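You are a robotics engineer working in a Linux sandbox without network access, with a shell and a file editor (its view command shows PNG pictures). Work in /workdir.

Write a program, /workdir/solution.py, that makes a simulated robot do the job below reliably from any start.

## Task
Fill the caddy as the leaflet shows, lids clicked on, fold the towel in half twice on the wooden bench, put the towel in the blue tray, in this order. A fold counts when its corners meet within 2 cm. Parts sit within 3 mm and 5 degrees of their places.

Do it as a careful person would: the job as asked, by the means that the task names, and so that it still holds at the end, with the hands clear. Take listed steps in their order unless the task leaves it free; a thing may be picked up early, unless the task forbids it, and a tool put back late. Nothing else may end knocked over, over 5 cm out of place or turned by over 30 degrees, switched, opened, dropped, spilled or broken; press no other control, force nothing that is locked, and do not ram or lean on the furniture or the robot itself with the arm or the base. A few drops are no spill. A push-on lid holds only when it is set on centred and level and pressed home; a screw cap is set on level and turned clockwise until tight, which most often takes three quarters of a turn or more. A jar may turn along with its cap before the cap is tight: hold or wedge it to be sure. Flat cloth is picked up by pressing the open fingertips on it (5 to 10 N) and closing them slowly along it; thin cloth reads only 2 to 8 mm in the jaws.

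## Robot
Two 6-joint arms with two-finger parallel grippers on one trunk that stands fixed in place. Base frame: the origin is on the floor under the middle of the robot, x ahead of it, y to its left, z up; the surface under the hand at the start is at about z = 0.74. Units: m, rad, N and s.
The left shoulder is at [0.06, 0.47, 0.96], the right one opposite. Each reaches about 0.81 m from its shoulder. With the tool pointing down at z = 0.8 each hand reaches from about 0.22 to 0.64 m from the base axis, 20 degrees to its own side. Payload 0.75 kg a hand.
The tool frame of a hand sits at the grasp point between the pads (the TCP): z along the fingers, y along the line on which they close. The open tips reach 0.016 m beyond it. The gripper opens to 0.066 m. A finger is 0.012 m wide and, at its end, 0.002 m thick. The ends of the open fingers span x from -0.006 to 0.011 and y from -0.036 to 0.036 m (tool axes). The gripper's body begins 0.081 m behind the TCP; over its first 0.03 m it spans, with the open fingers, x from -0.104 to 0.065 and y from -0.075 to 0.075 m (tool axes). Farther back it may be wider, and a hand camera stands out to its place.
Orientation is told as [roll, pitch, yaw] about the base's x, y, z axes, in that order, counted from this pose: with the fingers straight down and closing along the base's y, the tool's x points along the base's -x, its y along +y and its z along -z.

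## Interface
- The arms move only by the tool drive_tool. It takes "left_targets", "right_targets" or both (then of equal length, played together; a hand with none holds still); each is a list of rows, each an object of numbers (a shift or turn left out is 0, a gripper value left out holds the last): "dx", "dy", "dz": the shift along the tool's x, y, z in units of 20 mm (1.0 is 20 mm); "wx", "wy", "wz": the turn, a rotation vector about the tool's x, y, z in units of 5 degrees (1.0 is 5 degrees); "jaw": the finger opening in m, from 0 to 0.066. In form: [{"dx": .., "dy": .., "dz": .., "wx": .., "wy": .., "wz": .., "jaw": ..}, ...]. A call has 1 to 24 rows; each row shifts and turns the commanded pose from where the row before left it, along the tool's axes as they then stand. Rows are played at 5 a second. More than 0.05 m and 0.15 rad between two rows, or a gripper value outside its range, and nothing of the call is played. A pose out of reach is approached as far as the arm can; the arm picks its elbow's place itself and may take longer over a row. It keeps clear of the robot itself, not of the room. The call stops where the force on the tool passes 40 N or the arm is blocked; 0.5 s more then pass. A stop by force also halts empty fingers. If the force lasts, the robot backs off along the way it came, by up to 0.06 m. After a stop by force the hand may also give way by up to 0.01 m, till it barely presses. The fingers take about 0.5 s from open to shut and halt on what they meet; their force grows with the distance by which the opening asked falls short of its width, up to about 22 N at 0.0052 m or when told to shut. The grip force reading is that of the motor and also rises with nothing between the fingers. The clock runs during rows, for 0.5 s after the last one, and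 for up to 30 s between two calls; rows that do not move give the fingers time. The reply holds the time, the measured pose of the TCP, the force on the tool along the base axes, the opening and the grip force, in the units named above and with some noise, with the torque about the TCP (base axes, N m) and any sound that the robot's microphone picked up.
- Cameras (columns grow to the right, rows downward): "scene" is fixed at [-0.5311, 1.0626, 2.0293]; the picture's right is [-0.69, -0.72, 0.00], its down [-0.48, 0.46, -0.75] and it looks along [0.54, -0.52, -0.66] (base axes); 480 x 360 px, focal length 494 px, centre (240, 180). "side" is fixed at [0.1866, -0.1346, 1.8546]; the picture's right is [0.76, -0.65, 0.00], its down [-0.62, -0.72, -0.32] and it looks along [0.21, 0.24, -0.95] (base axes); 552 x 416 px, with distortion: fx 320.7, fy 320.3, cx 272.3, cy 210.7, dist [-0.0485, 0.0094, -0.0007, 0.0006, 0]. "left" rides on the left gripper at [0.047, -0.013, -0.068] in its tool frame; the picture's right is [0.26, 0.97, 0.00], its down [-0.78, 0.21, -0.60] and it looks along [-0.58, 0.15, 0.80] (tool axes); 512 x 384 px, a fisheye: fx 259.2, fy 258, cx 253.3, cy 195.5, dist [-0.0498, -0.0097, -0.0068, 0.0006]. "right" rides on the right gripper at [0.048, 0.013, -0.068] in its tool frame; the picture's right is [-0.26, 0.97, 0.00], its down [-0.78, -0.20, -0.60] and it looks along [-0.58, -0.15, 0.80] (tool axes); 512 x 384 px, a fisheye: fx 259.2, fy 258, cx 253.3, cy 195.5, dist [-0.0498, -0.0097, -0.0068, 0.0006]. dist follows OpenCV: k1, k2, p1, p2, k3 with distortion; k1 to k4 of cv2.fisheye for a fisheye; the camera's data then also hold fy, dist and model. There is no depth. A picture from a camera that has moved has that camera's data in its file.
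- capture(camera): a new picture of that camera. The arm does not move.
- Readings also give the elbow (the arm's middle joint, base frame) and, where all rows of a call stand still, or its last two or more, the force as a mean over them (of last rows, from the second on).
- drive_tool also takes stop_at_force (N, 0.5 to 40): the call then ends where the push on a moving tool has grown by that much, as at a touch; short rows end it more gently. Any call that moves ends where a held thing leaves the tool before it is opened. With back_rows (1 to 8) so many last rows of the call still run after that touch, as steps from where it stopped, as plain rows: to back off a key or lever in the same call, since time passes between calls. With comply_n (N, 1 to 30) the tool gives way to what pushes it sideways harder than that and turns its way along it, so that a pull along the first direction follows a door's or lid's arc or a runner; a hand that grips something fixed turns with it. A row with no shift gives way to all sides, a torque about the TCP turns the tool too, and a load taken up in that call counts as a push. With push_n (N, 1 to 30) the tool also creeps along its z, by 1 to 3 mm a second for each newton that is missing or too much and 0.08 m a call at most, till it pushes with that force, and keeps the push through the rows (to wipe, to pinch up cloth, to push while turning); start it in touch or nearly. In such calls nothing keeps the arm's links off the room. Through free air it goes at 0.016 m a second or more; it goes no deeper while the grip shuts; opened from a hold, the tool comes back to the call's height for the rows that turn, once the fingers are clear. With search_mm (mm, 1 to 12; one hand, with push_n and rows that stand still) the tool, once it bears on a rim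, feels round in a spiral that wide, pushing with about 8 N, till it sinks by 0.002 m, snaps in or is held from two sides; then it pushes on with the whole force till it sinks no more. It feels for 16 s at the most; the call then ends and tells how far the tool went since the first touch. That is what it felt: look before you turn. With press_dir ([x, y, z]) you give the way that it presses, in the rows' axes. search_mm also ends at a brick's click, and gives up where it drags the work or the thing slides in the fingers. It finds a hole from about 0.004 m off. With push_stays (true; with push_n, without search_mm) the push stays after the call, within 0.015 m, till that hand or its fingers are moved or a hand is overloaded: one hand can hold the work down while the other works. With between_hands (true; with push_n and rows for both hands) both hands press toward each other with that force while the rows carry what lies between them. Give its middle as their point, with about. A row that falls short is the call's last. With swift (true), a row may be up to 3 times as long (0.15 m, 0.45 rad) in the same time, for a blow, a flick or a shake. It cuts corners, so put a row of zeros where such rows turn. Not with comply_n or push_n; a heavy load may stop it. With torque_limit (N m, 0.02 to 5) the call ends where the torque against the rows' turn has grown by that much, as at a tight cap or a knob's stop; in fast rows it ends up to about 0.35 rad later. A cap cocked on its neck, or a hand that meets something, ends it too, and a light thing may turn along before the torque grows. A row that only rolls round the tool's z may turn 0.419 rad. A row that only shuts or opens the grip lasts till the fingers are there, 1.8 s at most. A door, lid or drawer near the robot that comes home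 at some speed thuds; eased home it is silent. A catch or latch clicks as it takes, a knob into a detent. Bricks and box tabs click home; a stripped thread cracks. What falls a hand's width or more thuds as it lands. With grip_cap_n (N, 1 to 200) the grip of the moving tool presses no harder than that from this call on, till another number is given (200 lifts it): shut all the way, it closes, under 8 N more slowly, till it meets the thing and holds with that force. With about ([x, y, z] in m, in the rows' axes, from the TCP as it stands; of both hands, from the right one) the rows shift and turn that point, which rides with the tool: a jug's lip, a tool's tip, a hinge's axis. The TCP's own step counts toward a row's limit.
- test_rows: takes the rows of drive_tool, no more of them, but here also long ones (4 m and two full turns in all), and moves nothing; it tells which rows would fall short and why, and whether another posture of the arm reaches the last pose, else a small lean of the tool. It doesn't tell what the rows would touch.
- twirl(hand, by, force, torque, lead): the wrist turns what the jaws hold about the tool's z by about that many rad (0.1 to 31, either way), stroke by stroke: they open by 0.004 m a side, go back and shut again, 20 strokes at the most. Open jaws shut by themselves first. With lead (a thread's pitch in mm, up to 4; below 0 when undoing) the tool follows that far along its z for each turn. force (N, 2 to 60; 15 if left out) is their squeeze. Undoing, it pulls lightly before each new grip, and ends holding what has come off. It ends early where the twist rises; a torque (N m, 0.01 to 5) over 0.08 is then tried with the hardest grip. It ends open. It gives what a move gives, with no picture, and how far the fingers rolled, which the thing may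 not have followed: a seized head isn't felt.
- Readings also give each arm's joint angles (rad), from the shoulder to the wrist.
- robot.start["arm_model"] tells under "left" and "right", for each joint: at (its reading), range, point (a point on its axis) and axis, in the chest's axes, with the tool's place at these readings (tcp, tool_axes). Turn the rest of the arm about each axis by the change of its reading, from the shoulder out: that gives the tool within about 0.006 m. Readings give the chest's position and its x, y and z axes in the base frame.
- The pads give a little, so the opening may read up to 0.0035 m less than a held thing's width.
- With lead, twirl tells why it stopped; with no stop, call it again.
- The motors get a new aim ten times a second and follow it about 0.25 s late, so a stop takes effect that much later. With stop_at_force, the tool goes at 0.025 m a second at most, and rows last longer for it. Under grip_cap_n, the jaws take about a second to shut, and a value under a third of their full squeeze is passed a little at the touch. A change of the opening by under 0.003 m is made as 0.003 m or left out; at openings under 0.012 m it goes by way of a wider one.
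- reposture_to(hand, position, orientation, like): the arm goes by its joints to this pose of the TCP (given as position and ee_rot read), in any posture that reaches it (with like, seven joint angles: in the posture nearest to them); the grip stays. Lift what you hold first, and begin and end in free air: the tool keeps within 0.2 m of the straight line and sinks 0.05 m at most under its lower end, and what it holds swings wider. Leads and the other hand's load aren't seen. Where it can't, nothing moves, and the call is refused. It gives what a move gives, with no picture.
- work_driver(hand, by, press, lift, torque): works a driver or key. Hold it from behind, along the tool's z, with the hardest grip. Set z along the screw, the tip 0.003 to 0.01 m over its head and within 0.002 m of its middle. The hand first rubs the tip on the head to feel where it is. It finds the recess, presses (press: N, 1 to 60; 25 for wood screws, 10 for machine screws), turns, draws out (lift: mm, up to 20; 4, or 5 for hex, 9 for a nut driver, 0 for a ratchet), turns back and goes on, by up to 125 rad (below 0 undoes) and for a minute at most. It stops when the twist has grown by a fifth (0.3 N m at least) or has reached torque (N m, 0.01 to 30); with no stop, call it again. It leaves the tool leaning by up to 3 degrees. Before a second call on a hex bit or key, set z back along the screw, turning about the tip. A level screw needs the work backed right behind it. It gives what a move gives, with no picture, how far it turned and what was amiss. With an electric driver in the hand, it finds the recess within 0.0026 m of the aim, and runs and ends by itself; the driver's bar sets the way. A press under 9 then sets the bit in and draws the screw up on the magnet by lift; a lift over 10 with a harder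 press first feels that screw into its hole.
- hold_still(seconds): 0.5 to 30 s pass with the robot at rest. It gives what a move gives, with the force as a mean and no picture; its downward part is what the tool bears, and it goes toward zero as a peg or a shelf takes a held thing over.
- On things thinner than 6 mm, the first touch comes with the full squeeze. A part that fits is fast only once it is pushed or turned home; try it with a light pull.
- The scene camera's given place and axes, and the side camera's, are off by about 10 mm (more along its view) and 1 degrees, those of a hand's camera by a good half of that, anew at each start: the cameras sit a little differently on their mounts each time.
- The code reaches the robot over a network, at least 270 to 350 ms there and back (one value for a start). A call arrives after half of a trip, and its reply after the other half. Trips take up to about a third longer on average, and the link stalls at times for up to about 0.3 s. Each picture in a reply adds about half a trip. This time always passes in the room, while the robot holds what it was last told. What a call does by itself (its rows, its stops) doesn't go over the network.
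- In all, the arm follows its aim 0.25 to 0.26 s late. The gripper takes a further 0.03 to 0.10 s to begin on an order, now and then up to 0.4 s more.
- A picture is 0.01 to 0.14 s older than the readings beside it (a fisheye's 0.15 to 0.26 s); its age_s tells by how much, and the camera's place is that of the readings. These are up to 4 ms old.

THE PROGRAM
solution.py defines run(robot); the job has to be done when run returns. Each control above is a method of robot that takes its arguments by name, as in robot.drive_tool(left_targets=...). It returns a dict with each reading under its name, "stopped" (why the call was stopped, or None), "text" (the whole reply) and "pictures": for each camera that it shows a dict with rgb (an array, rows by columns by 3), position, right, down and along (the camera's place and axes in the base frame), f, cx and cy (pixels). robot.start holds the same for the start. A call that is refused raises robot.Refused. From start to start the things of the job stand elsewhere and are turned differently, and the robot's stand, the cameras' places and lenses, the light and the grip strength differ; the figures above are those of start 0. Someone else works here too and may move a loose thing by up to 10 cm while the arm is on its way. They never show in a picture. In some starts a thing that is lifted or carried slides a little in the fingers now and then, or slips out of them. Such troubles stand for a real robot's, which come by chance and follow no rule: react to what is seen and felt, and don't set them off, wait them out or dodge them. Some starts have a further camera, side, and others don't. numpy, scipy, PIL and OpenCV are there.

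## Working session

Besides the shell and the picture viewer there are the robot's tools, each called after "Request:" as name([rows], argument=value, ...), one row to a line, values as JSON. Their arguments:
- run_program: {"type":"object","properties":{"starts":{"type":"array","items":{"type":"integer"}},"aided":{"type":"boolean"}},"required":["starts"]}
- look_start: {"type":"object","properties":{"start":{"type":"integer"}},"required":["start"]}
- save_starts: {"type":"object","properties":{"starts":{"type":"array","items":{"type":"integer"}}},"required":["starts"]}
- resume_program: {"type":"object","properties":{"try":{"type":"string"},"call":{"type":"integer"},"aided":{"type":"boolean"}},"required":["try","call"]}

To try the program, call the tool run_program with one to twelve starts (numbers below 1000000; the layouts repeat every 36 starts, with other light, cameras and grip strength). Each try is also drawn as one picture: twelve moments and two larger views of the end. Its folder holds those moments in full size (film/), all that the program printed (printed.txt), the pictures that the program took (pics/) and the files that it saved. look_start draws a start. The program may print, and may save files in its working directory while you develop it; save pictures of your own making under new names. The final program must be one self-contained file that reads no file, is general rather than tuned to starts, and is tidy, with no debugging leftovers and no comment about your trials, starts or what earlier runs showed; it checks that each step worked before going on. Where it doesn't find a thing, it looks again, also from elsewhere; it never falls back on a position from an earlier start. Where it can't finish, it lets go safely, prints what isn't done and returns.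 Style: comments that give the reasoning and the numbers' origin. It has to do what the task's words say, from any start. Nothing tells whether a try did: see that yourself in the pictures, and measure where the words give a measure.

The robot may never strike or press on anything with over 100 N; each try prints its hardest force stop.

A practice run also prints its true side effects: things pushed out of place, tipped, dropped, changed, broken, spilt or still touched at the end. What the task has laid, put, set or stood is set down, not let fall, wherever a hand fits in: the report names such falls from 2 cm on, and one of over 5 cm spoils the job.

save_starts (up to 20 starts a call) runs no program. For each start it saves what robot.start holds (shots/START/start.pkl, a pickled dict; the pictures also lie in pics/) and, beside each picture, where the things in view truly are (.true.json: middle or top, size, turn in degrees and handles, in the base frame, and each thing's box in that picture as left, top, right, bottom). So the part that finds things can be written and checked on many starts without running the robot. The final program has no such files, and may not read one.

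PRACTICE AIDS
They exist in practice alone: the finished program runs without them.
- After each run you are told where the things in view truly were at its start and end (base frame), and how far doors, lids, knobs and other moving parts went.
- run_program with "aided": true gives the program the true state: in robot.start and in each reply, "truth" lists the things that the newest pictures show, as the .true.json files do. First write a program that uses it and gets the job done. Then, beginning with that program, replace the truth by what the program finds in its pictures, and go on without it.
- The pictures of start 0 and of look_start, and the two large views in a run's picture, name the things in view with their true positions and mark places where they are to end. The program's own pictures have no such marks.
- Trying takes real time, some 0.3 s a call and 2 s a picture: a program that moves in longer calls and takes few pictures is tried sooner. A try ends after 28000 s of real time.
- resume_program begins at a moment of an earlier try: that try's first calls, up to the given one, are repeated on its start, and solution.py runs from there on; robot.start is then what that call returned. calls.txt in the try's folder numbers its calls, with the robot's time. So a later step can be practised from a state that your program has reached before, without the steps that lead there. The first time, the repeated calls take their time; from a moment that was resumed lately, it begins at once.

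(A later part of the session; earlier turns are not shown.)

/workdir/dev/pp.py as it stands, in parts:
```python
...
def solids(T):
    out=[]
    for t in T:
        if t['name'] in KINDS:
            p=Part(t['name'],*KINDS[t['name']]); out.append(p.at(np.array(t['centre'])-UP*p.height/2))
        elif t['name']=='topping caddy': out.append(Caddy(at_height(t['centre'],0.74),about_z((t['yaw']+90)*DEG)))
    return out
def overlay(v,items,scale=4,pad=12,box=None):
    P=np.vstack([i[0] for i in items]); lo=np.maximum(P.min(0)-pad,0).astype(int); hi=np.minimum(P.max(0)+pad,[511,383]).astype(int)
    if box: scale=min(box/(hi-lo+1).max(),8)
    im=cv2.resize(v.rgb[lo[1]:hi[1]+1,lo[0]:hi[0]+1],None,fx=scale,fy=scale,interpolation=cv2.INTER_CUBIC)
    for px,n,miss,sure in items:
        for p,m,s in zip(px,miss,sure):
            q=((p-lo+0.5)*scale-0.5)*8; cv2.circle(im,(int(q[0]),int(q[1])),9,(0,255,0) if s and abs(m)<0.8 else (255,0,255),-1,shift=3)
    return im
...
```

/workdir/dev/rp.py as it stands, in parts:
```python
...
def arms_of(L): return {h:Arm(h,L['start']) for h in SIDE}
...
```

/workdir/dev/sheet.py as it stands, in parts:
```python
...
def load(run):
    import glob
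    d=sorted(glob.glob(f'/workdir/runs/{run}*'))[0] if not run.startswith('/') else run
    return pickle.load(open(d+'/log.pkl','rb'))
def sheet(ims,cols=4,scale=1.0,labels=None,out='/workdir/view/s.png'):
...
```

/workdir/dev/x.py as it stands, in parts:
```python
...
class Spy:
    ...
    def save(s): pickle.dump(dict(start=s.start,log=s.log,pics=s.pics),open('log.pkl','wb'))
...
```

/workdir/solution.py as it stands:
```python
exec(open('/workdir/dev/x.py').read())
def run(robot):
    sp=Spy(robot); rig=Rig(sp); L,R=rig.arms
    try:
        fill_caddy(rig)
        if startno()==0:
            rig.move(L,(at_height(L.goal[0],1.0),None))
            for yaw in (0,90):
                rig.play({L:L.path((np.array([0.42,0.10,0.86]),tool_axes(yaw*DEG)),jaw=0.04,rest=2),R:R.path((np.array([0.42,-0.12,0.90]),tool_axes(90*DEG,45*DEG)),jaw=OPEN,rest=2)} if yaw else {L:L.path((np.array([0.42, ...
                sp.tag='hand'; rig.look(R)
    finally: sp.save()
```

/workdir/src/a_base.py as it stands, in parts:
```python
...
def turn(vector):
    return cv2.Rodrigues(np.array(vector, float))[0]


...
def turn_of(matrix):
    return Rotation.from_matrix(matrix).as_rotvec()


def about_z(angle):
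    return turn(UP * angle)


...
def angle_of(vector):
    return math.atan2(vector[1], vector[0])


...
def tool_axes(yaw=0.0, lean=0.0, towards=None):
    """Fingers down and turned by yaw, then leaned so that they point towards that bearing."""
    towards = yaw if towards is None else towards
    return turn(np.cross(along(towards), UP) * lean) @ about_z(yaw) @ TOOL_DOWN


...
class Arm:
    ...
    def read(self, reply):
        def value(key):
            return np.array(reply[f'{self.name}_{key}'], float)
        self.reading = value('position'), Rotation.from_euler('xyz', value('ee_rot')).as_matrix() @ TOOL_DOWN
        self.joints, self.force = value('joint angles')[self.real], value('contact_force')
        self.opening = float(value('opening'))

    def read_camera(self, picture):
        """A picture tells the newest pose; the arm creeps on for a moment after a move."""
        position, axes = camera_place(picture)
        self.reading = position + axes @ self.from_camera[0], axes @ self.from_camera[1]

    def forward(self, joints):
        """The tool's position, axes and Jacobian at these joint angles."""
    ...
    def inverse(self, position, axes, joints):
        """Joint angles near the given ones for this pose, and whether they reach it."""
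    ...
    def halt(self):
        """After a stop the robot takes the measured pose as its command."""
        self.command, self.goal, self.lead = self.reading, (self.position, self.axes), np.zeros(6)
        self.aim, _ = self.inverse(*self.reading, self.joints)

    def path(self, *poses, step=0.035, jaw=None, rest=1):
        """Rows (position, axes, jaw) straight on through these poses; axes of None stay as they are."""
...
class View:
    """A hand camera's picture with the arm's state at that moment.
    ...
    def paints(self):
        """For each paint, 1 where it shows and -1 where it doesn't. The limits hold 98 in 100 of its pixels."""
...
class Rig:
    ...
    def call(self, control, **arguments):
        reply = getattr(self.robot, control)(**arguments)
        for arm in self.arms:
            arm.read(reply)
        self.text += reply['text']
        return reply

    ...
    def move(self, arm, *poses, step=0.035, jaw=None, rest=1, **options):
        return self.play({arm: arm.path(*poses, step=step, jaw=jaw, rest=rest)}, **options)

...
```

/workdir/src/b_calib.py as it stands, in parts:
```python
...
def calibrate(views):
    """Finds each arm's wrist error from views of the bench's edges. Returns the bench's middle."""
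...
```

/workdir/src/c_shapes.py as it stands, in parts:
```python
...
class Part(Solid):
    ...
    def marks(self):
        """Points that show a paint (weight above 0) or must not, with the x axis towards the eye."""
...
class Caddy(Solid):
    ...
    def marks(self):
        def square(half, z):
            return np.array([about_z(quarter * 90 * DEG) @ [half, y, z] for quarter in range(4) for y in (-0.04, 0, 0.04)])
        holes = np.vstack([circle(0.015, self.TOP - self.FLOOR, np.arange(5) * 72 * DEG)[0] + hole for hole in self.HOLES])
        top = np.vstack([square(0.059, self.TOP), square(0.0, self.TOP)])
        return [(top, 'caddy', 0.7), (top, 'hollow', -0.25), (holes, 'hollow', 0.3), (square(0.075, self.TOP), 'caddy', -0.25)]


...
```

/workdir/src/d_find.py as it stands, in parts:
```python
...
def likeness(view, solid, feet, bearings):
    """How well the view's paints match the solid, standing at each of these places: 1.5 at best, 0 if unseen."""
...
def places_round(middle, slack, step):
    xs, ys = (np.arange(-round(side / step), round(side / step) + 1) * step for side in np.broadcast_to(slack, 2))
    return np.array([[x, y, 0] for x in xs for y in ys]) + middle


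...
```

```bash
cd /workdir; cat dev/rp.py dev/pp.py dev/fake.py dev/sheet.py dev/q2.py; python - <<'E'
import pickle
for s in (0,1):
    d=pickle.load(open(f'runs/023_start{s}/log.pkl','rb'))
    print([(i,p['tag'],p['call']) for i,p in enumerate(d['pics']) if p['tag'] not in('parts','cal')])
E
```

```text
# replay helpers: build arms and views from a saved log
import sys; sys.path[:0]=['/workdir/src','/workdir/dev']
from sheet import *
import numpy as np, glob
np.set_printoptions(precision=4, suppress=True, linewidth=200)
G={}
for f in sorted(glob.glob('/workdir/src/[a-z]_*.py')): exec(compile(open(f).read(),f,'exec'),G)
globals().update({k:v for k,v in G.items() if not k.startswith('__')})
def arms_of(L): return {h:Arm(h,L['start']) for h in SIDE}
def view_of(arms,p):
    a=arms[p['cam']]; a.read(p['reading']); v=View(a,p); v.truth=p.get('truth'); v.tag=p.get('tag'); return v
def th(T,name): return [t for t in T if t['name']==name]
def rect(v,x0=0.1,x1=0.9,y0=-0.7,y1=0.75,res=0.002,z=0.74,img=None,cam=None):
    X,Y=np.meshgrid(np.arange(x1,x0,-res),np.arange(y1,y0,-res),indexing='ij')
    uv=(cam or v.camera).project(np.dstack([X,Y,X*0+z])); return sample(v.rgb if img is None else img,uv,cv2.BORDER_CONSTANT)
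from rp import *
KINDS={'syrup bottle':(BOTTLE,'orange'),'oil bottle':(BOTTLE,'yellow'),'sugar shaker':(SHAKER,'white'),'cocoa shaker':(SHAKER,'brown'),'bottle lid':(BOTTLE_LID,'red'),'shaker lid':(SHAKER_LID,'blue')}
def solids(T):
    out=[]
    for t in T:
        if t['name'] in KINDS:
            p=Part(t['name'],*KINDS[t['name']]); out.append(p.at(np.array(t['centre'])-UP*p.height/2))
        elif t['name']=='topping caddy': out.append(Caddy(at_height(t['centre'],0.74),about_z((t['yaw']+90)*DEG)))
    return out
def overlay(v,items,scale=4,pad=12,box=None):
    P=np.vstack([i[0] for i in items]); lo=np.maximum(P.min(0)-pad,0).astype(int); hi=np.minimum(P.max(0)+pad,[511,383]).astype(int)
    if box: scale=min(box/(hi-lo+1).max(),8)
    im=cv2.resize(v.rgb[lo[1]:hi[1]+1,lo[0]:hi[0]+1],None,fx=scale,fy=scale,interpolation=cv2.INTER_CUBIC)
    for px,n,miss,sure in items:
        for p,m,s in zip(px,miss,sure):
            q=((p-lo+0.5)*scale-0.5)*8; cv2.circle(im,(int(q[0]),int(q[1])),9,(0,255,0) if s and abs(m)<0.8 else (255,0,255),-1,shift=3)
    return im
def old_views(run):
    L=load(run); arms=arms_of(L); P=[p for p in L['pics'] if p['cam']=='left']
    V=[view_of(arms,p) for p in P]; 
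    calibrate([v for v in V if v.tag=='cal'] or V)
    for v in V:
        if v.tag!='cal': v.place(v.arm.skew(v.joints)@v.reading[1])
    return V
def cached(f):
    D=pickle.load(open(f,'rb')); V=[]
    for d in D['views']:
        v=View.__new__(View); v.rgb,v.hidden,v.wood,v.tag,v.name=d['rgb'],d['hidden'],d['wood'],d['tag'],d['arm']; v.camera=Camera(d['lens'],d['p'],d['R']); v.truth=D['truth']
        logs=np.log(cv2.GaussianBlur(v.rgb.astype(np.float32),(0,0),0.8)+8); v.tint=(np.dstack([logs[...,0]-logs[...,1],logs[...,2]-logs[...,1],logs.mean(-1)])-v.wood).astype(np.float32); V.append(v)
    return V
def cache_files():
    F={}
    for f in sorted(glob.glob('/workdir/dev/cache/*.pkl')): F[int(f.split('start')[-1][:-4])]=f
    return dict(sorted(F.items()))
# replays a logged try into the current code: python dev/fake.py RUN
import pickle,sys,os,numpy as np
class Fake:
    class Refused(Exception): pass
    def __init__(s,run):
        s.L=pickle.load(open(f'/workdir/runs/{run}/log.pkl','rb')); s.start=s.L['start']; s.n=0; s.pics={p['call']:p for p in s.L['pics']}
    def __getattr__(s,name):
        def f(**kw):
            if s.n>=len(s.L['log']): s.last=(name,kw); raise EOFError('end of log')
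            c=s.L['log'][s.n]; s.n+=1
            assert c['name']==name,(s.n,c['name'],name)
            r=dict(c['reply'])
            if s.n in s.pics: r['pictures']={kw['camera']:s.pics[s.n]}
            return r
        return f
import sys,pickle,cv2,numpy as np
def load(run):
    import glob
    d=sorted(glob.glob(f'/workdir/runs/{run}*'))[0] if not run.startswith('/') else run
    return pickle.load(open(d+'/log.pkl','rb'))
def sheet(ims,cols=4,scale=1.0,labels=None,out='/workdir/view/s.png'):
    H=max(i.shape[0] for i in ims); W=max(i.shape[1] for i in ims); L=[]
    for k,im in enumerate(ims):
        c=np.zeros((H,W,3),np.uint8); c[:im.shape[0],:im.shape[1]]=im
        c=cv2.resize(c,None,fx=scale,fy=scale,interpolation=cv2.INTER_CUBIC if scale>1 else cv2.INTER_AREA)
        if labels: cv2.putText(c,str(labels[k]),(4,18),0,0.6,(0,255,0),2)
        L.append(c)
    while len(L)%cols: L.append(L[0]*0)
    cv2.imwrite(out,np.vstack([np.hstack(L[i:i+cols]) for i in range(0,len(L),cols)])[:,:,::-1])
if __name__=='__main__':
    L=load(sys.argv[1]); idx=eval(sys.argv[2]) if len(sys.argv)>2 else range(len(L['pics']))
    idx=[i for i in idx if i<len(L['pics'])]
    sheet([L['pics'][i]['rgb'] for i in idx],int(sys.argv[3]) if len(sys.argv)>3 else 4,float(sys.argv[4]) if len(sys.argv)>4 else 1,[f"{i} {L['pics'][i]['tag']}" for i in idx])
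import sys,os; sys.path.insert(0,'/workdir/dev')
from fake import *
run_=sys.argv[1]; os.makedirs('/tmp/r/'+run_,exist_ok=True); os.chdir('/tmp/r/'+run_)
exec(open('/workdir/solution.py').read())
F=Fake(run_); out=sys.stdout
old=Arm.learn_droop
def ld(self):
    old(self); print(F.n,self.name,np.degrees(self.droop).round(1),file=out) if F.n>len(F.L['log'])-4 else 0
Arm.learn_droop=ld
try: run(F)
except EOFError:
    for k,v in F.last[1].items():
        for r in v[:3]: print(k,{a:round(b,2) for a,b in r.items()},file=out)
[(9, 'label', 17), (10, 'above', 19), (14, 'above', 28), (22, 'above', 45), (30, 'above', 62)]
[(13, 'label', 25), (14, 'above', 28), (15, 'at', 34), (16, 'at', 40), (17, 'at', 46), (18, 'over', 50), (19, 'over', 55), (20, 'over', 61), (21, 'over', 67), (22, 'in', 75), (23, 'after', 79), (24, 'above', 81), (32, 'above', 98), (40, 'above', 115), (48, 'above', 132)]
```

```bash
cd /workdir; python - <<'E'
import sys; sys.path.insert(0,'dev')
from sheet import *
A=load('023_start0'); B=load('023_start1'); C=load('023_start2')
sheet([A['pics'][10]['rgb'],C['pics'][10]['rgb'],B['pics'][14]['rgb'],B['pics'][15]['rgb'],B['pics'][19]['rgb'],B['pics'][24]['rgb']],3,1.0,['0 above','2 above','1 above','1 at','1 over','1 above oil'])
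E
```

```text
(no output)
```

View /workdir/view/s.png

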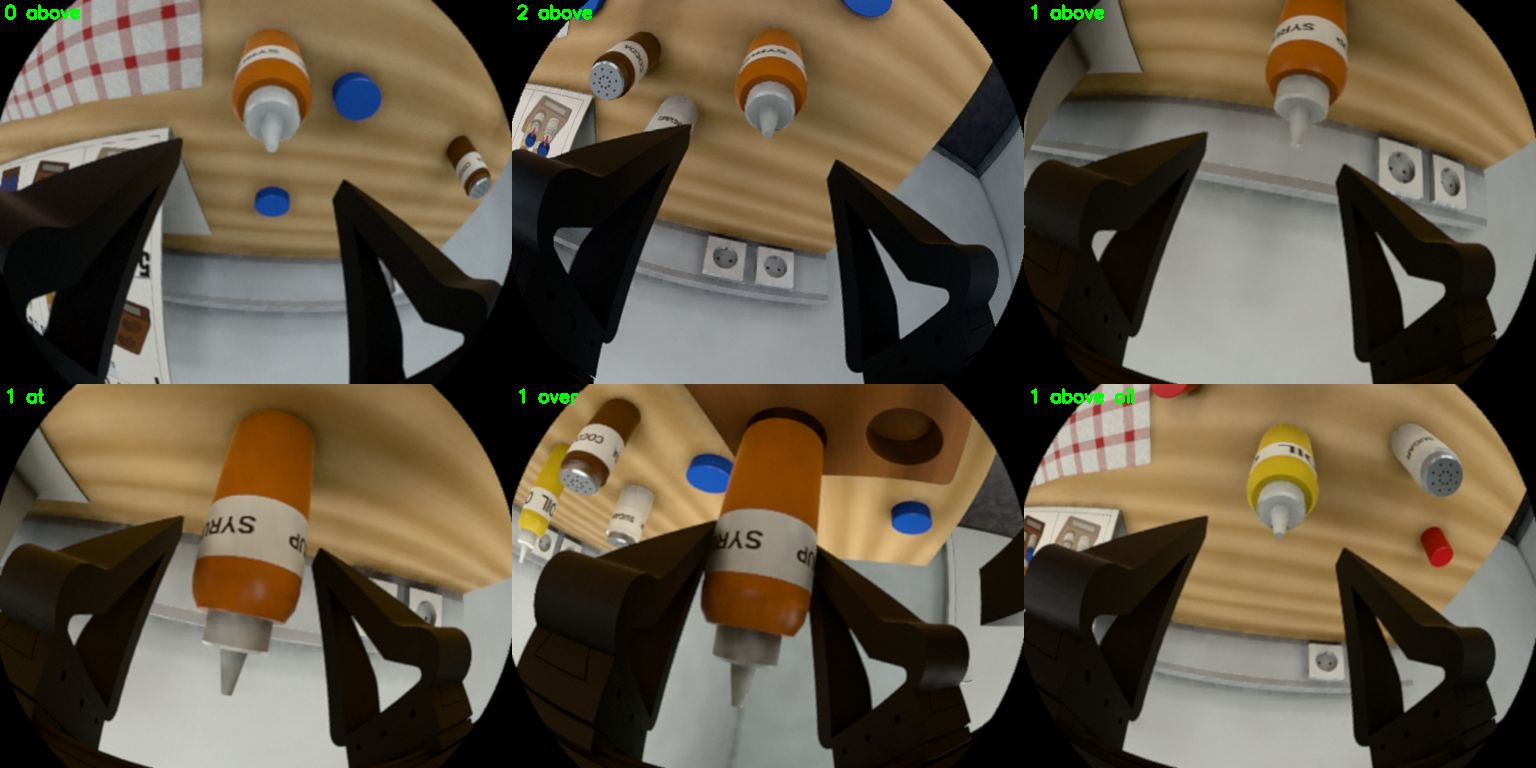

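```bash
cd /workdir; cat > dev/q11.py <<'E'
from pp import *
def views(run):
    L=load(run); arms=arms_of(L); P=L['pics']
    V=[]
    for p in P:
        if p['cam'] not in arms: V.append(None); continue
        a=arms[p['cam']]; a.read(p['reading']); a.read_camera(p); v=View(a,p); v.truth=p.get('truth'); v.tag=p['tag']; v.call=p['call']; V.append(v)
        if len(V)==6: calibrate(V)
    return V
if __name__=='__main__':
  ims=[]
  for run,i,name in (('023_start0',10,'syrup bottle'),('023_start2',10,'syrup bottle'),('023_start1',24,'oil bottle')):
    v=views(run)[i]; S=solids(v.truth); part=[s for s in S if s.name==name][0]; others=[s for s in S if s is not part]
    feet=places_round(part.foot,0.016,0.004); eye=v.camera.position
    sc=likeness(v,part,feet,np.arctan2(eye[1]-feet[:,1],eye[0]-feet[:,0])); b=np.argmax(sc); print(sc.max(),feet[b]-part.foot)
    for points,paint,w in part.marks():
        pts=feet[b]+points@about_z(angle_of(eye-feet[b])).T
        print(paint,round(w,2),v.at(pts,v.paints[paint]).round(1),v.at(pts,v.tint).mean(0).round(2))
    f,q=fit(v,part.at(feet[b]),others,(0.003,0.003,0.002),(0.01,0.01,1e-4)); print(q,f.foot-part.foot)
    ims.append(overlay(v,[fit.debug[:4]],box=450))
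  sheet(ims,3)
E
cd dev; python q11.py
```

```text
0.55859375 [0. 0. 0.]
orange 0.17 [-1. -1. -1.] [ 0.21 -0.41 -0.33]
orange 0.17 [-1.  1. -1.] [ 0.2  -0.39 -0.26]
white 0.17 [-0.5  1.   1. ] [-0.1   0.22  0.2 ]
white 0.17 [ 1.   1.  -0.9] [-0.06  0.2   0.2 ]
white 0.17 [-1.  1.  1.] [-0.06  0.23  0.07]
white 0.17 [-0.6  1.   1. ] [-0.13  0.3   0.28]
orange -0.04 [-1.] [ 0.01  0.04 -0.05]
orange -0.08 [-1. -1.] [ 0.03 -0.06 -0.28]
orange -0.08 [-1. -1.] [ 0.03 -0.08 -0.28]
white -0.08 [-1. -1.] [ 0.01 -0.04 -0.23]
white -0.08 [-1. -1.] [-0.01 -0.01 -0.19]
white -0.08 [-1. -1.] [ 0.04 -0.   -0.12]
white -0.08 [-1. -1.] [ 0.02 -0.07 -0.22]
0.7588235294117647 [ 0.0004 -0.0021 -0.0009]
0.92925346 [0. 0. 0.]
orange 0.17 [-1.   1.  -0.5] [ 0.25 -0.64 -0.54]
orange 0.17 [-1.  1. -1.] [ 0.27 -0.64 -0.44]
white 0.17 [0.2 1.  1. ] [-0.1   0.23  0.21]
white 0.17 [1. 1. 1.] [-0.12  0.25  0.22]
white 0.17 [-1.  1.  1.] [-0.02  0.17 -0.08]
white 0.17 [1. 1. 1.] [-0.14  0.31  0.16]
orange -0.04 [-1.] [ 0.01  0.04 -0.07]
orange -0.08 [-1. -1.] [ 0.03 -0.08 -0.31]
orange -0.08 [-1. -1.] [ 0.01 -0.05 -0.24]
white -0.08 [-1. -1.] [ 0.01 -0.04 -0.25]
white -0.08 [-1. -1.] [ 0.01 -0.06 -0.26]
white -0.08 [-1. -1.] [ 0.07 -0.07 -0.22]
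white -0.08 [-1. -1.] [ 0.01 -0.08 -0.26]
0.8083832335329342 [ 0.0003 -0.0012  0.0004]
0.78081596 [0. 0. 0.]
yellow 0.17 [ 1.  1. -1.] [ 0.01 -0.69 -0.34]
yellow 0.17 [-0.6  1.  -1. ] [-0.01 -0.73 -0.19]
white 0.17 [ 1.   1.  -0.9] [-0.08  0.15 -0.  ]
white 0.17 [0.6 1.  1. ] [-0.11  0.21  0.18]
white 0.17 [ 1.  -0.2 -1. ] [-0.12 -0.05 -0.07]
white 0.17 [ 1.   1.  -0.8] [-0.15  0.22  0.17]
yellow -0.04 [-1.] [-0.    0.02 -0.07]
yellow -0.08 [-1. -1.] [ 0.04 -0.16 -0.37]
yellow -0.08 [-1. -1.] [ 0.03 -0.16 -0.35]
white -0.08 [-1. -1.] [ 0.01 -0.09 -0.25]
white -0.08 [-1. -1.] [-0.   -0.03 -0.17]
white -0.08 [-1. -1.] [-0.   -0.41 -0.24]
white -0.08 [-1. -1.] [ 0.03 -0.2  -0.25]
0.8690476190476191 [0.     0.0018 0.0021]
```

```bash
cd /workdir; cat > dev/q12.py <<'E'
from rp import *
def track(run,name='left'):
    L=load(run); a=Arm(name,L['start']); p,R=a.command; q=a.joints; out=[]
    for n,c in enumerate(L['log']):
        if c['name']=='capture':
            pic=[x for x in L['pics'] if x['call']==n+1][0]
            if pic['cam']==name and out:
                a.read_camera(pic); out[-1]['late']=a.inverse(*a.reading,a.joints)[0]
            continue
        rows=c['kw'].get(name+'_targets',[]); cmds=[]
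        for r in rows:
            p=p+R@np.array([r.get(k,0) for k in('dx','dy','dz')])*0.02; R=R@turn(np.array([r.get(k,0) for k in('wx','wy','wz')])*5*DEG)
            q,_=a.inverse(p,R,q); cmds.append(q)
        a.read(c['reply']); m,_=a.inverse(*a.reading,a.joints)
        if c['reply'].get('stopped') or 'out of reach' in c['reply']['text']: p,R=a.reading
        if rows: out.append(dict(n=n+1,cmd=q,cmds=cmds,m=m,rows=len(rows),t=c['reply']['t'],F=a.force,raw=a.joints))
    return out
if __name__=='__main__':
    O=track(sys.argv[1]); lo,hi=int(sys.argv[2]),int(sys.argv[3])
    for a,b in zip(O,O[1:]):
        if lo<=b['n']<=hi: print(b['n'],b['rows'],'dcmd',np.degrees(b['cmd']-a['cmd']).round(2),'dm',np.degrees(b['m']-a['m']).round(2),'lag',np.degrees(b['cmd']-b['m']).round(2),('late '+str(np.degrees(b['late']-b['m']).round(2))) if 'late' in b else '')
E
cd dev; python q12.py 023_start1 27 75 | sed 's/  */ /g'
```

```text
27 5 dcmd [ 0.3 7.85 -4.55 0.44 -3.97 -0.37] dm [-0.12 7.81 -5.01 0.57 -3.99 -0.48] lag [ 0.03 -0.36 -0.12 0.14 -0.76 -0.25] late [ 0.03 0.14 -0.37 -0.24 0.28 0.24]
29 8 dcmd [-1.21 5.24 3.76 1.02 -9.52 -1.75] dm [-0.83 5.42 3.06 1.11 -8.91 -1.64] lag [-0.35 -0.55 0.57 0.05 -1.36 -0.36] 
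30 2 dcmd [ 0.67 -0.94 0.49 -0.35 -0.6 0.89] dm [ 0.03 0.01 0.56 -0.16 -0.81 0.28] lag [ 0.28 -1.5 0.5 -0.13 -1.16 0.25] 
31 2 dcmd [ 0.12 -0.14 -1.03 -0.14 0.27 0.19] dm [-0. -0.04 -0.31 -0.14 0.23 0.13] lag [ 0.4 -1.6 -0.22 -0.13 -1.12 0.31] 
32 2 dcmd [ 0.11 -0.22 1.25 0.35 -0.17 -0.69] dm [ 0.3 0.05 0.76 -0.59 -0.32 0.42] lag [ 0.21 -1.87 0.28 0.81 -0.97 -0.81] 
33 2 dcmd [-0.73 -0.09 -1.61 0.73 0.47 -0.48] dm [-0.19 -0.12 -0.9 1.57 0.41 -1.28] lag [-0.33 -1.84 -0.43 -0.03 -0.91 -0.01] late [-0.03 0.05 -0.26 -0.11 0.23 0.09]
35 2 dcmd [-0.08 0.9 -0.03 -0.97 0.08 1.24] dm [-0.05 0.02 -0.42 -1.15 0.46 1.15] lag [-0.35 -0.96 -0.04 0.15 -1.29 0.08] 
36 2 dcmd [-0.03 0.18 1.07 0.57 -0.28 -1.09] dm [-0.11 0.03 0.73 0.82 -0.44 -0.92] lag [-0.27 -0.82 0.3 -0.1 -1.13 -0.09] 
37 2 dcmd [ 0.62 0.23 -1.58 -0.71 0.35 1.08] dm [ 0.04 0.04 -1.24 -0.91 0.52 0.74] lag [ 0.31 -0.63 -0.05 0.09 -1.3 0.25] 
38 2 dcmd [ 0.04 0.08 1.63 0.7 -0.43 -0.95] dm [-0. 0.05 1.24 0.71 -0.63 -0.46] lag [ 0.36 -0.6 0.34 0.08 -1.1 -0.25] 
39 2 dcmd [ 0.05 0.12 -1.57 -0.5 0.46 0.78] dm [ 0.03 0.07 -0.85 -0.27 0.48 0.45] lag [ 0.38 -0.55 -0.38 -0.15 -1.12 0.08] late [-0.01 0.06 -0.23 -0.11 0.18 0.03]
41 2 dcmd [-0.22 -0.01 1.21 0.3 -0.29 -1.01] dm [ 0.02 0.04 0.64 -0.04 -0.63 -0.44] lag [ 0.14 -0.6 0.19 0.19 -0.78 -0.49] 
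42 2 dcmd [-0.35 -0.02 -1.34 0.03 0.54 0.7 ] dm [-0. -0.05 -0.55 0.29 0.62 0.15] lag [-0.21 -0.57 -0.6 -0.07 -0.85 0.06] 
43 2 dcmd [-0.04 0.06 1.09 -0.32 -0.23 -0.7 ] dm [-0.02 0.06 0.57 -0.91 -0.28 -0.09] lag [-0.23 -0.57 -0.09 0.52 -0.81 -0.55] 
44 2 dcmd [-0. -0.17 -1.47 0.89 0.28 0.32] dm [-0. 0.01 -1.11 1.38 0.48 -0.36] lag [-0.23 -0.75 -0.44 0.04 -1.01 0.13] 
45 2 dcmd [-0.01 -0.55 1.65 -0.77 -0.48 0.61] dm [ 0. 0.06 1.14 -0.63 -0.72 0.3 ] lag [-0.24 -1.37 0.07 -0.09 -0.77 0.44] late [-0.03 0.06 -0.2 -0.15 0.17 0.13]
47 4 dcmd [0. 0. 0. 0. 0. 0.] dm [-0.02 0.01 0.02 -0.05 -0.03 0.2 ] lag [-0.22 -1.38 0.05 -0.05 -0.74 0.23] 
48 24 dcmd [ 25.19 -51.99 81.8 -53.28 24.71 130.37] dm [ 24.79 -53.92 81.57 -52.06 24.8 129.35] lag [ 0.18 0.55 0.29 -1.26 -0.82 1.26] 
49 2 dcmd [-0.11 -0. -0.11 0.21 0.01 -0.34] dm [ 0.14 0.28 0.08 -0.27 -0.12 0.31] lag [-0.08 0.27 0.11 -0.78 -0.69 0.61] late [-0.03 -0.08 -0.06 0.06 0.13 -0.11]
51 4 dcmd [ 0.5 5.28 1.94 -4.45 -2.61 6.97] dm [ 0.22 5.14 1.83 -4.21 -2.82 6.62] lag [ 0.2 0.41 0.21 -1.02 -0.49 0.97] 
52 2 dcmd [ 0.25 0.17 0.05 -0.25 0.28 0.27] dm [ 0.01 0.24 -0.02 0.08 0.07 -0.08] lag [ 0.44 0.33 0.28 -1.35 -0.28 1.32] 
53 2 dcmd [ 0.22 -0.86 0.04 -0.25 0.17 0.27] dm [ 0.19 0.04 -0.04 -0.19 0.44 0.15] lag [ 0.48 -0.56 0.36 -1.41 -0.56 1.44] 
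54 2 dcmd [ 0.02 -0.09 0.06 -0.03 -0.37 0.09] dm [ 0.24 -0.04 0.14 -0.45 -0.21 0.18] lag [ 0.26 -0.62 0.28 -1. -0.72 1.35] late [-0.12 -0.16 0.03 0.08 0.04 -0.23]
56 2 dcmd [-0.79 -0.15 0.2 0.38 -0.18 0.13] dm [-0.21 -0.16 0.08 0.58 -0.46 -0.16] lag [-0.32 -0.61 0.4 -1.2 -0.44 1.65] 
57 2 dcmd [-0.05 0.81 0.09 -0.58 0.38 0.26] dm [ 0.01 0. 0.35 -1. 0.08 0.88] lag [-0.39 0.2 0.15 -0.78 -0.15 1.02] 
58 2 dcmd [-0.04 0.06 -1.12 0.75 0.26 -1.12] dm [-0.19 0.02 -0.65 1.12 0.38 -1.18] lag [-0.24 0.25 -0.32 -1.16 -0.27 1.07] 
59 2 dcmd [ 0.62 0.02 1.26 -0.62 -0.22 1.06] dm [ 0.01 -0.01 0.71 -0.43 -0.29 0.49] lag [ 0.37 0.28 0.22 -1.34 -0.2 1.64] 
60 2 dcmd [ 0.13 0.05 -1.2 -0.15 0.24 0.14] dm [ 0.13 0.08 -0.66 -0.19 0.51 0.42] lag [ 0.37 0.25 -0.31 -1.3 -0.46 1.37] late [-0.15 -0.03 -0.05 0.03 0.06 -0.16]
62 2 dcmd [ 0.02 0.03 1.25 0.16 -0.46 -0.79] dm [ 0.05 0.01 0.6 -0.26 -0.37 -0.31] lag [ 0.33 0.26 0.34 -0.88 -0.55 0.89] 
63 2 dcmd [-0.58 0.03 -1.15 0.33 0.11 0.73] dm [-0.05 0.1 -0.6 0.57 0.03 0.1 ] lag [-0.19 0.19 -0.21 -1.12 -0.47 1.52] 
64 2 dcmd [ 0.17 -0.87 1.24 -0.5 -0.11 0.03] dm [ 0.01 -0.23 0.81 -0.52 -0.36 0.16] lag [-0.03 -0.45 0.22 -1.09 -0.22 1.4 ] 
65 2 dcmd [ 0.02 0.96 -1.36 0.44 0.43 -0.74] dm [ 0. 0.07 -0.58 0.04 0.38 -0.02] lag [-0.01 0.43 -0.56 -0.7 -0.17 0.67] 
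66 2 dcmd [-0.02 0.08 1.01 0.19 -0.13 -0.11] dm [-0.1 0.2 0.06 0.74 0.14 -0.62] lag [ 0.06 0.31 0.39 -1.25 -0.44 1.18] late [-0.03 -0.07 0.04 -0.1 0.07 -0.03]
68 2 dcmd [ 0.47 -0.9 -0.38 -0.59 -0.1 0.92] dm [ 0.13 0.02 0.04 -0.81 -0.03 0.81] lag [ 0.41 -0.61 -0.03 -1.02 -0.51 1.29] 
69 2 dcmd [-0.42 -0.14 -0.6 0.53 -0.13 -0.97] dm [-0.03 -0.11 -0.14 0.18 -0.35 -0.39] lag [ 0.02 -0.63 -0.49 -0.67 -0.28 0.72] 
70 2 dcmd [ 0.13 -0.08 0.98 0.24 0.32 -0.1 ] dm [ 0.05 -0.15 0.25 0.21 0.35 0.05] lag [ 0.1 -0.56 0.24 -0.64 -0.32 0.56] 
71 2 dcmd [-0.3 0.92 -1.06 0.04 -0.17 -0.14] dm [ 0.01 0.14 -0.41 0.2 0.17 -0.19] lag [-0.21 0.22 -0.42 -0.8 -0.66 0.61] 
72 2 dcmd [-0.06 -0.5 1.14 -0.4 -0.27 0.67] dm [-0.08 -0.04 0.41 -0.24 -0.37 -0.14] lag [-0.2 -0.23 0.31 -0.95 -0.56 1.42] 
73 5 dcmd [ 0.57 2.66 0.01 -1.48 -1.2 2.69] dm [ 0.03 1.86 0.33 -1.51 -1.72 2.8 ] lag [ 0.34 0.56 -0. -0.92 -0.04 1.31] 
74 7 dcmd [ 0.04 3.58 0.2 -2.54 -2.02 4.04] dm [ 0.05 3.66 0.07 -2.5 -1.47 4.02] lag [ 0.32 0.48 0.12 -0.96 -0.59 1.33] late [-0.06 -0.06 -0.05 0.02 0.08 -0.14]
```

```bash
cd /workdir; cp solution.py dev/sol_parts.py; cat > solution.py <<'E'
exec(open('/workdir/dev/x.py').read())
def run(robot):
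    sp=Spy(robot); rig=Rig(sp); L,R=rig.arms
    def jcmd(qs):
        rows=[]
        for q in qs:
            p,A,_=L.forward(q); s=L.command[1].T@(p-L.command[0]); w=turn_of(L.command[1].T@A); L.command=(p,A)
            rows.append(dict(zip(('dx','dy','dz','wx','wy','wz'),map(float,(*(s/0.02),*(w/(5*DEG)))))))
        rig.call('drive_tool',left_targets=rows); return L.inverse(*L.reading,L.joints)[0]
    def hold(t):
        rig.call('hold_still',seconds=t); return L.inverse(*L.reading,L.joints)[0]
    try:
        for pos,yaw,lean in (((0.32,0.40,0.90),0,15),((0.45,0.36,0.90),0,15),((0.68,0.42,0.90),0,30)):
            rig.move(L,(np.array(pos),tool_axes(yaw*DEG,lean*DEG)),rest=3)
            q0,_=L.inverse(*L.command,L.joints); print('POSE',pos,np.degrees(q0).round(0))
            for sg in (1,-1):
                jcmd([q0-sg*2*DEG]*3); m=jcmd([q0-sg*DEG,q0,q0])
                print('lag',sg,np.degrees(q0-m).round(2)); 
                for t in (0.5,1.0,3.0): print('   after',t,np.degrees(q0-hold(t)).round(2))
                m0=hold(0.5)
                for k in range(1,8):
                    m=jcmd([q0-sg*k*0.2*DEG]*4); print('   back',round(k*0.2,1),np.degrees((m0-m)*sg).round(2))
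            L.halt(); L.command=L.forward(q0-sg*k*0.2*DEG)[:2]
    finally: sp.save()
E
```

```text
(no output)
```

Request:
run_program(starts=[1,2], aided=true)

```text
start 1: the program crashed; ended at 25 s after 15 calls; force stops 0; side effects: none; picture: runs/024_start1/film.png
truly, at the start (base frame, m): topping caddy middle [0.336, 0.405, 0.755], turned -89.0 degrees; syrup bottle middle [0.757, 0.385, 0.799], turned -43.0 degrees; oil bottle middle [0.587, 0.401, 0.799], turned 126.0 degrees; sugar shaker middle [0.555, 0.505, 0.772], turned 92.0 degrees; cocoa shaker middle [0.484, 0.4, 0.772], turned -149.0 degrees; bottle lid middle [0.525, 0.315, 0.757], turned 18.0 degrees; bottle lid middle [0.649, 0.578, 0.757], turned 133.0 degrees; shaker lid middle [0.278, 0.556, 0.747], turned -27.0 degrees; shaker lid middle [0.446, 0.489, 0.747], turned 150.0 degrees; towel middle [0.452, 0.054, 0.741], its own corners [[0.286, -0.179, 0.741], [0.604, -0.183, 0.741], [0.611, 0.279, 0.741], [0.294, 0.282, 0.743]], 100% lying open; wooden bench top [0.56, 0.05, 0.74], turned -90.0 degrees; blue tray top [0.415, -0.315, 0.745], turned -90.0 degrees; blue tray middle [0.415, -0.315, 0.755], turned -90.0 degrees
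truly, at the end (base frame, m): topping caddy middle [0.336, 0.405, 0.755], turned -89.0 degrees; syrup bottle middle [0.757, 0.385, 0.799], turned -43.0 degrees; oil bottle middle [0.587, 0.401, 0.799], turned 126.0 degrees; sugar shaker middle [0.555, 0.505, 0.772], turned 92.0 degrees; cocoa shaker middle [0.484, 0.4, 0.772], turned -149.0 degrees; bottle lid middle [0.525, 0.315, 0.757], turned 18.0 degrees; bottle lid middle [0.649, 0.578, 0.757], turned 133.0 degrees; shaker lid middle [0.278, 0.556, 0.747], turned -27.0 degrees; shaker lid middle [0.446, 0.489, 0.747], turned 150.0 degrees; towel middle [0.452, 0.054, 0.741], its own corners [[0.286, -0.179, 0.741], [0.604, -0.183, 0.741], [0.611, 0.279, 0.741], [0.294, 0.282, 0.743]], 100% lying open; wooden bench top [0.56, 0.05, 0.74], turned -90.0 degrees; blue tray top [0.415, -0.315, 0.745], turned -90.0 degrees; blue tray middle [0.415, -0.315, 0.755], turned -90.0 degrees
Traceback (most recent call last):
  File "solution.py", line 17, in run
    jcmd([q0-sg*2*DEG]*3); m=jcmd([q0-sg*DEG,q0,q0])
    ~~~~^^^^^^^^^^^^^^^^^
  File "solution.py", line 9, in jcmd
    rig.call('drive_tool',left_targets=rows); return L.inverse(*L.reading,L.joints)[0]
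    ~~~~~~~~^^^^^^^^^^^^^^^^^^^^^^^^^^^^^^^^
  File "/workdir/src/a_base.py", line 447, in call
    reply = getattr(self.robot, control)(**arguments)
  File "<string>", line 13, in f
Refused: row 1 steps farther than a row can; nothing moved

start 2: the program crashed; ended at 27 s after 15 calls; force stops 0; side effects: none; picture: runs/024_start2/film.png
truly, at the start (base frame, m): topping caddy middle [0.423, 0.366, 0.755], turned -88.0 degrees; syrup bottle middle [0.606, 0.498, 0.799], turned -50.0 degrees; oil bottle middle [0.54, 0.392, 0.799], turned 175.0 degrees; sugar shaker middle [0.693, 0.428, 0.772], turned 12.0 degrees; cocoa shaker middle [0.63, 0.382, 0.772], turned 100.0 degrees; bottle lid middle [0.324, 0.53, 0.757], turned -134.0 degrees; bottle lid middle [0.424, 0.567, 0.757], turned 80.0 degrees; shaker lid middle [0.526, 0.541, 0.747], turned 5.0 degrees; shaker lid middle [0.57, 0.312, 0.747], turned -76.0 degrees; towel middle [0.452, 0.054, 0.741], its own corners [[0.286, -0.179, 0.741], [0.604, -0.183, 0.741], [0.611, 0.279, 0.741], [0.294, 0.282, 0.743]], 100% lying open; wooden bench top [0.56, 0.05, 0.74], turned -90.0 degrees; blue tray top [0.415, -0.315, 0.745], turned -90.0 degrees; blue tray middle [0.415, -0.315, 0.755], turned -90.0 degrees
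truly, at the end (base frame, m): topping caddy middle [0.423, 0.366, 0.755], turned -88.0 degrees; syrup bottle middle [0.606, 0.498, 0.799], turned -50.0 degrees; oil bottle middle [0.54, 0.392, 0.799], turned 175.0 degrees; sugar shaker middle [0.693, 0.428, 0.772], turned 12.0 degrees; cocoa shaker middle [0.63, 0.382, 0.772], turned 100.0 degrees; bottle lid middle [0.324, 0.53, 0.757], turned -134.0 degrees; bottle lid middle [0.424, 0.567, 0.757], turned 80.0 degrees; shaker lid middle [0.526, 0.541, 0.747], turned 5.0 degrees; shaker lid middle [0.57, 0.312, 0.747], turned -76.0 degrees; towel middle [0.452, 0.054, 0.741], its own corners [[0.286, -0.179, 0.741], [0.604, -0.183, 0.741], [0.611, 0.279, 0.741], [0.294, 0.282, 0.743]], 100% lying open; wooden bench top [0.56, 0.05, 0.74], turned -90.0 degrees; blue tray top [0.415, -0.315, 0.745], turned -90.0 degrees; blue tray middle [0.415, -0.315, 0.755], turned -90.0 degrees
Traceback (most recent call last):
  File "solution.py", line 17, in run
    jcmd([q0-sg*2*DEG]*3); m=jcmd([q0-sg*DEG,q0,q0])
    ~~~~^^^^^^^^^^^^^^^^^
  File "solution.py", line 9, in jcmd
    rig.call('drive_tool',left_targets=rows); return L.inverse(*L.reading,L.joints)[0]
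    ~~~~~~~~^^^^^^^^^^^^^^^^^^^^^^^^^^^^^^^^
  File "/workdir/src/a_base.py", line 447, in call
    reply = getattr(self.robot, control)(**arguments)
  File "<string>", line 13, in f
Refused: row 1 steps farther than a row can; nothing moved
```

```bash
cd /workdir; paste <(sed 's/  */ /g' runs/024_start1/out.txt | awk '{printf "%-62s\n",$0}') <(sed 's/  */ /g' runs/024_start2/out.txt)
```

```text
POSE (0.32, 0.4, 0.9) [ 19. -16. 141. -7. 41. 24.]            	POSE (0.32, 0.4, 0.9) [ 19. -16. 141. -7. 41. 24.]
lag 1 [ 0.35 0.4 0.74 -0.2 -1.5 0.43]                         	lag 1 [ 0.56 1.05 0.59 -0.27 -1.57 0.95]
 after 0.5 [ 0.26 0.27 0.74 -0.1 -1.6 0.26]                   	 after 0.5 [ 0.52 1.02 0.51 -0.23 -1.53 0.76]
 after 1.0 [ 0.25 0.29 0.68 -0.09 -1.55 0.24]                 	 after 1.0 [ 0.55 1. 0.39 -0.29 -1.49 0.82]
 after 3.0 [ 0.32 0.19 0.68 -0.2 -1.54 0.5 ]                  	 after 3.0 [ 0.41 0.9 0.4 -0.25 -1.6 0.65]
 back 0.2 [ 0.06 0.01 -0.01 -0.05 0.14 0.38]                  	 back 0.2 [ 0.02 -0.06 0.02 -0.01 0.11 0.13]
 back 0.4 [ 0.06 0.03 -0.02 0.49 0.41 0.19]                   	 back 0.4 [ 0.04 -0.02 0.01 0.05 0.19 0.11]
 back 0.6 [ 0.11 0.07 -0.01 0.5 0.48 0.35]                    	 back 0.6 [ 0.21 -0.05 0.25 0.52 0.28 0.33]
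 back 0.8 [0.28 0.14 0.18 0.67 0.79 0.34]                     	 back 0.8 [ 0.23 -0.03 0.28 0.98 0.66 0.18]
 back 1.0 [0.48 0.41 0.28 0.89 1.16 0.62]                     	 back 1.0 [ 0.22 0.01 0.59 1.51 0.58 -0.09]
 back 1.2 [0.66 0.52 0.54 0.96 1.13 0.77]                     	 back 1.2 [0.43 0.34 0.63 1.27 0.9 0.81]
 back 1.4 [0.81 0.69 0.8 1.41 1.31 1.1 ]                      	 back 1.4 [0.76 0.45 0.84 1.11 1.16 1.32]
```

```bash
cd /workdir; python - <<'E'
import sys; sys.path.insert(0,'dev')
from rp import *
for run in ('024_start1','024_start2'):
  L=load(run)
  for c in L['log'][2:14]:
    r=c['reply']; print(c['name'][:5],r['t'],r['left_position'],r['left_ee_rot'],r['left_joint angles'],r['right_position'],r['right_ee_rot'])
L=load('023_start1'); p=L['pics'][19]; print({k:p[k] for k in('position','right','down','along','age_s')})
E
```

```text
drive 5.4 [0.318, 0.4013, 0.904] [0.003, -0.256, 0.002] [0.323, -0.295, 0.0, 2.457, -0.126, 0.742, 0.407] [0.285, 0.0222, 0.954] [-0.021, 0.012, 0.009]
hold_ 6.7 [0.3176, 0.4013, 0.9034] [0.005, -0.253, 0.002] [0.323, -0.293, 0.0, 2.457, -0.124, 0.742, 0.407] [0.285, 0.0222, 0.954] [-0.021, 0.012, 0.009]
hold_ 8.5 [0.3174, 0.4013, 0.9032] [0.005, -0.253, 0.002] [0.323, -0.293, 0.0, 2.457, -0.124, 0.742, 0.407] [0.2851, 0.0222, 0.954] [-0.021, 0.012, 0.009]
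hold_ 12.3 [0.3173, 0.4014, 0.9027] [0.005, -0.251, 0.0] [0.325, -0.293, 0.0, 2.459, -0.124, 0.742, 0.407] [0.2851, 0.0221, 0.954] [-0.021, 0.012, 0.009]
hold_ 13.6 [0.3171, 0.4013, 0.9026] [0.005, -0.251, 0.0] [0.325, -0.293, 0.0, 2.459, -0.124, 0.742, 0.407] [0.2851, 0.0221, 0.954] [-0.021, 0.012, 0.009]
drive 15.2 [0.3175, 0.4013, 0.9027] [0.005, -0.253, -0.005] [0.325, -0.293, 0.0, 2.459, -0.126, 0.74, 0.401] [0.2851, 0.0221, 0.954] [-0.021, 0.012, 0.009]
drive 16.8 [0.3188, 0.4021, 0.9031] [0.01, -0.26, -0.009] [0.325, -0.293, 0.0, 2.459, -0.134, 0.735, 0.403] [0.2851, 0.0221, 0.954] [-0.021, 0.012, 0.009]
drive 18.4 [0.3192, 0.4022, 0.9034] [0.01, -0.262, -0.011] [0.321, -0.293, 0.0, 2.457, -0.131, 0.735, 0.398] [0.2852, 0.0221, 0.954] [-0.021, 0.012, 0.009]
drive 20.1 [0.3217, 0.4025, 0.905] [0.009, -0.272, -0.01] [0.319, -0.295, 0.0, 2.456, -0.134, 0.728, 0.396] [0.2852, 0.0221, 0.954] [-0.021, 0.012, 0.009]
drive 21.7 [0.3241, 0.4031, 0.9072] [0.009, -0.285, -0.014] [0.316, -0.298, 0.0, 2.452, -0.138, 0.723, 0.394] [0.2852, 0.0221, 0.954] [-0.021, 0.012, 0.009]
drive 23.3 [0.3259, 0.4036, 0.9091] [0.009, -0.291, -0.014] [0.311, -0.302, 0.0, 2.449, -0.14, 0.723, 0.389] [0.2852, 0.0221, 0.954] [-0.021, 0.012, 0.009]
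drive 24.9 [0.3287, 0.4045, 0.9116] [0.014, -0.303, -0.023] [0.309, -0.305, 0.0, 2.447, -0.15, 0.719, 0.386] [0.2852, 0.022, 0.954] [-0.021, 0.012, 0.009]
drive 5.9 [0.3177, 0.4023, 0.9062] [0.002, -0.263, -0.002] [0.319, -0.307, 0.0, 2.459, -0.122, 0.744, 0.396] [0.2847, 0.0297, 0.9896] [-0.021, 0.01, 0.008]
hold_ 7.3 [0.3173, 0.4023, 0.9057] [0.002, -0.262, 0.0] [0.319, -0.305, 0.0, 2.461, -0.122, 0.744, 0.4] [0.2847, 0.0298, 0.9896] [-0.021, 0.01, 0.008]
hold_ 9.1 [0.3167, 0.4025, 0.905] [0.002, -0.26, 0.0] [0.319, -0.305, 0.0, 2.463, -0.122, 0.744, 0.4] [0.2847, 0.0299, 0.9896] [-0.021, 0.01, 0.008]
hold_ 13.0 [0.3162, 0.4021, 0.9045] [0.003, -0.257, 0.0] [0.321, -0.305, 0.0, 2.463, -0.124, 0.744, 0.403] [0.2848, 0.03, 0.9895] [-0.019, 0.01, 0.008]
hold_ 14.4 [0.316, 0.4021, 0.9043] [0.003, -0.257, 0.0] [0.323, -0.304, 0.0, 2.464, -0.124, 0.744, 0.403] [0.2848, 0.03, 0.9895] [-0.019, 0.01, 0.008]
drive 16.1 [0.3164, 0.402, 0.9042] [0.003, -0.258, -0.002] [0.323, -0.304, 0.0, 2.464, -0.124, 0.742, 0.401] [0.2847, 0.03, 0.9898] [-0.019, 0.01, 0.008]
drive 17.8 [0.3167, 0.4021, 0.9044] [0.003, -0.26, -0.002] [0.321, -0.304, 0.0, 2.463, -0.126, 0.742, 0.401] [0.2847, 0.03, 0.9898] [-0.019, 0.01, 0.008]
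drive 19.5 [0.319, 0.4033, 0.9057] [0.009, -0.267, -0.009] [0.318, -0.304, 0.0, 2.461, -0.131, 0.737, 0.394] [0.2847, 0.0301, 0.9897] [-0.019, 0.01, 0.008]
drive 21.1 [0.3208, 0.4038, 0.9064] [0.012, -0.276, -0.012] [0.318, -0.305, 0.0, 2.459, -0.141, 0.733, 0.4] [0.2847, 0.0301, 0.9896] [-0.019, 0.01, 0.008]
drive 22.8 [0.3229, 0.4044, 0.9083] [0.017, -0.283, -0.014] [0.318, -0.305, 0.0, 2.454, -0.15, 0.733, 0.405] [0.2848, 0.0301, 0.9896] [-0.019, 0.01, 0.008]
drive 24.5 [0.3244, 0.4042, 0.9103] [0.014, -0.293, -0.023] [0.314, -0.311, 0.0, 2.452, -0.145, 0.728, 0.387] [0.2848, 0.0302, 0.9895] [-0.021, 0.01, 0.008]
drive 26.2 [0.3268, 0.4046, 0.9122] [0.011, -0.302, -0.024] [0.309, -0.312, 0.0, 2.449, -0.143, 0.723, 0.379] [0.2848, 0.0302, 0.9894] [-0.021, 0.01, 0.008]
{'position': array([0.3282, 0.3574, 0.8635]), 'right': array([-0.9352,  0.3282, -0.1332]), 'down': array([-0.0309,  0.2993,  0.9536]), 'along': array([ 0.3528,  0.896 , -0.2697]), 'age_s': 0.247}
```

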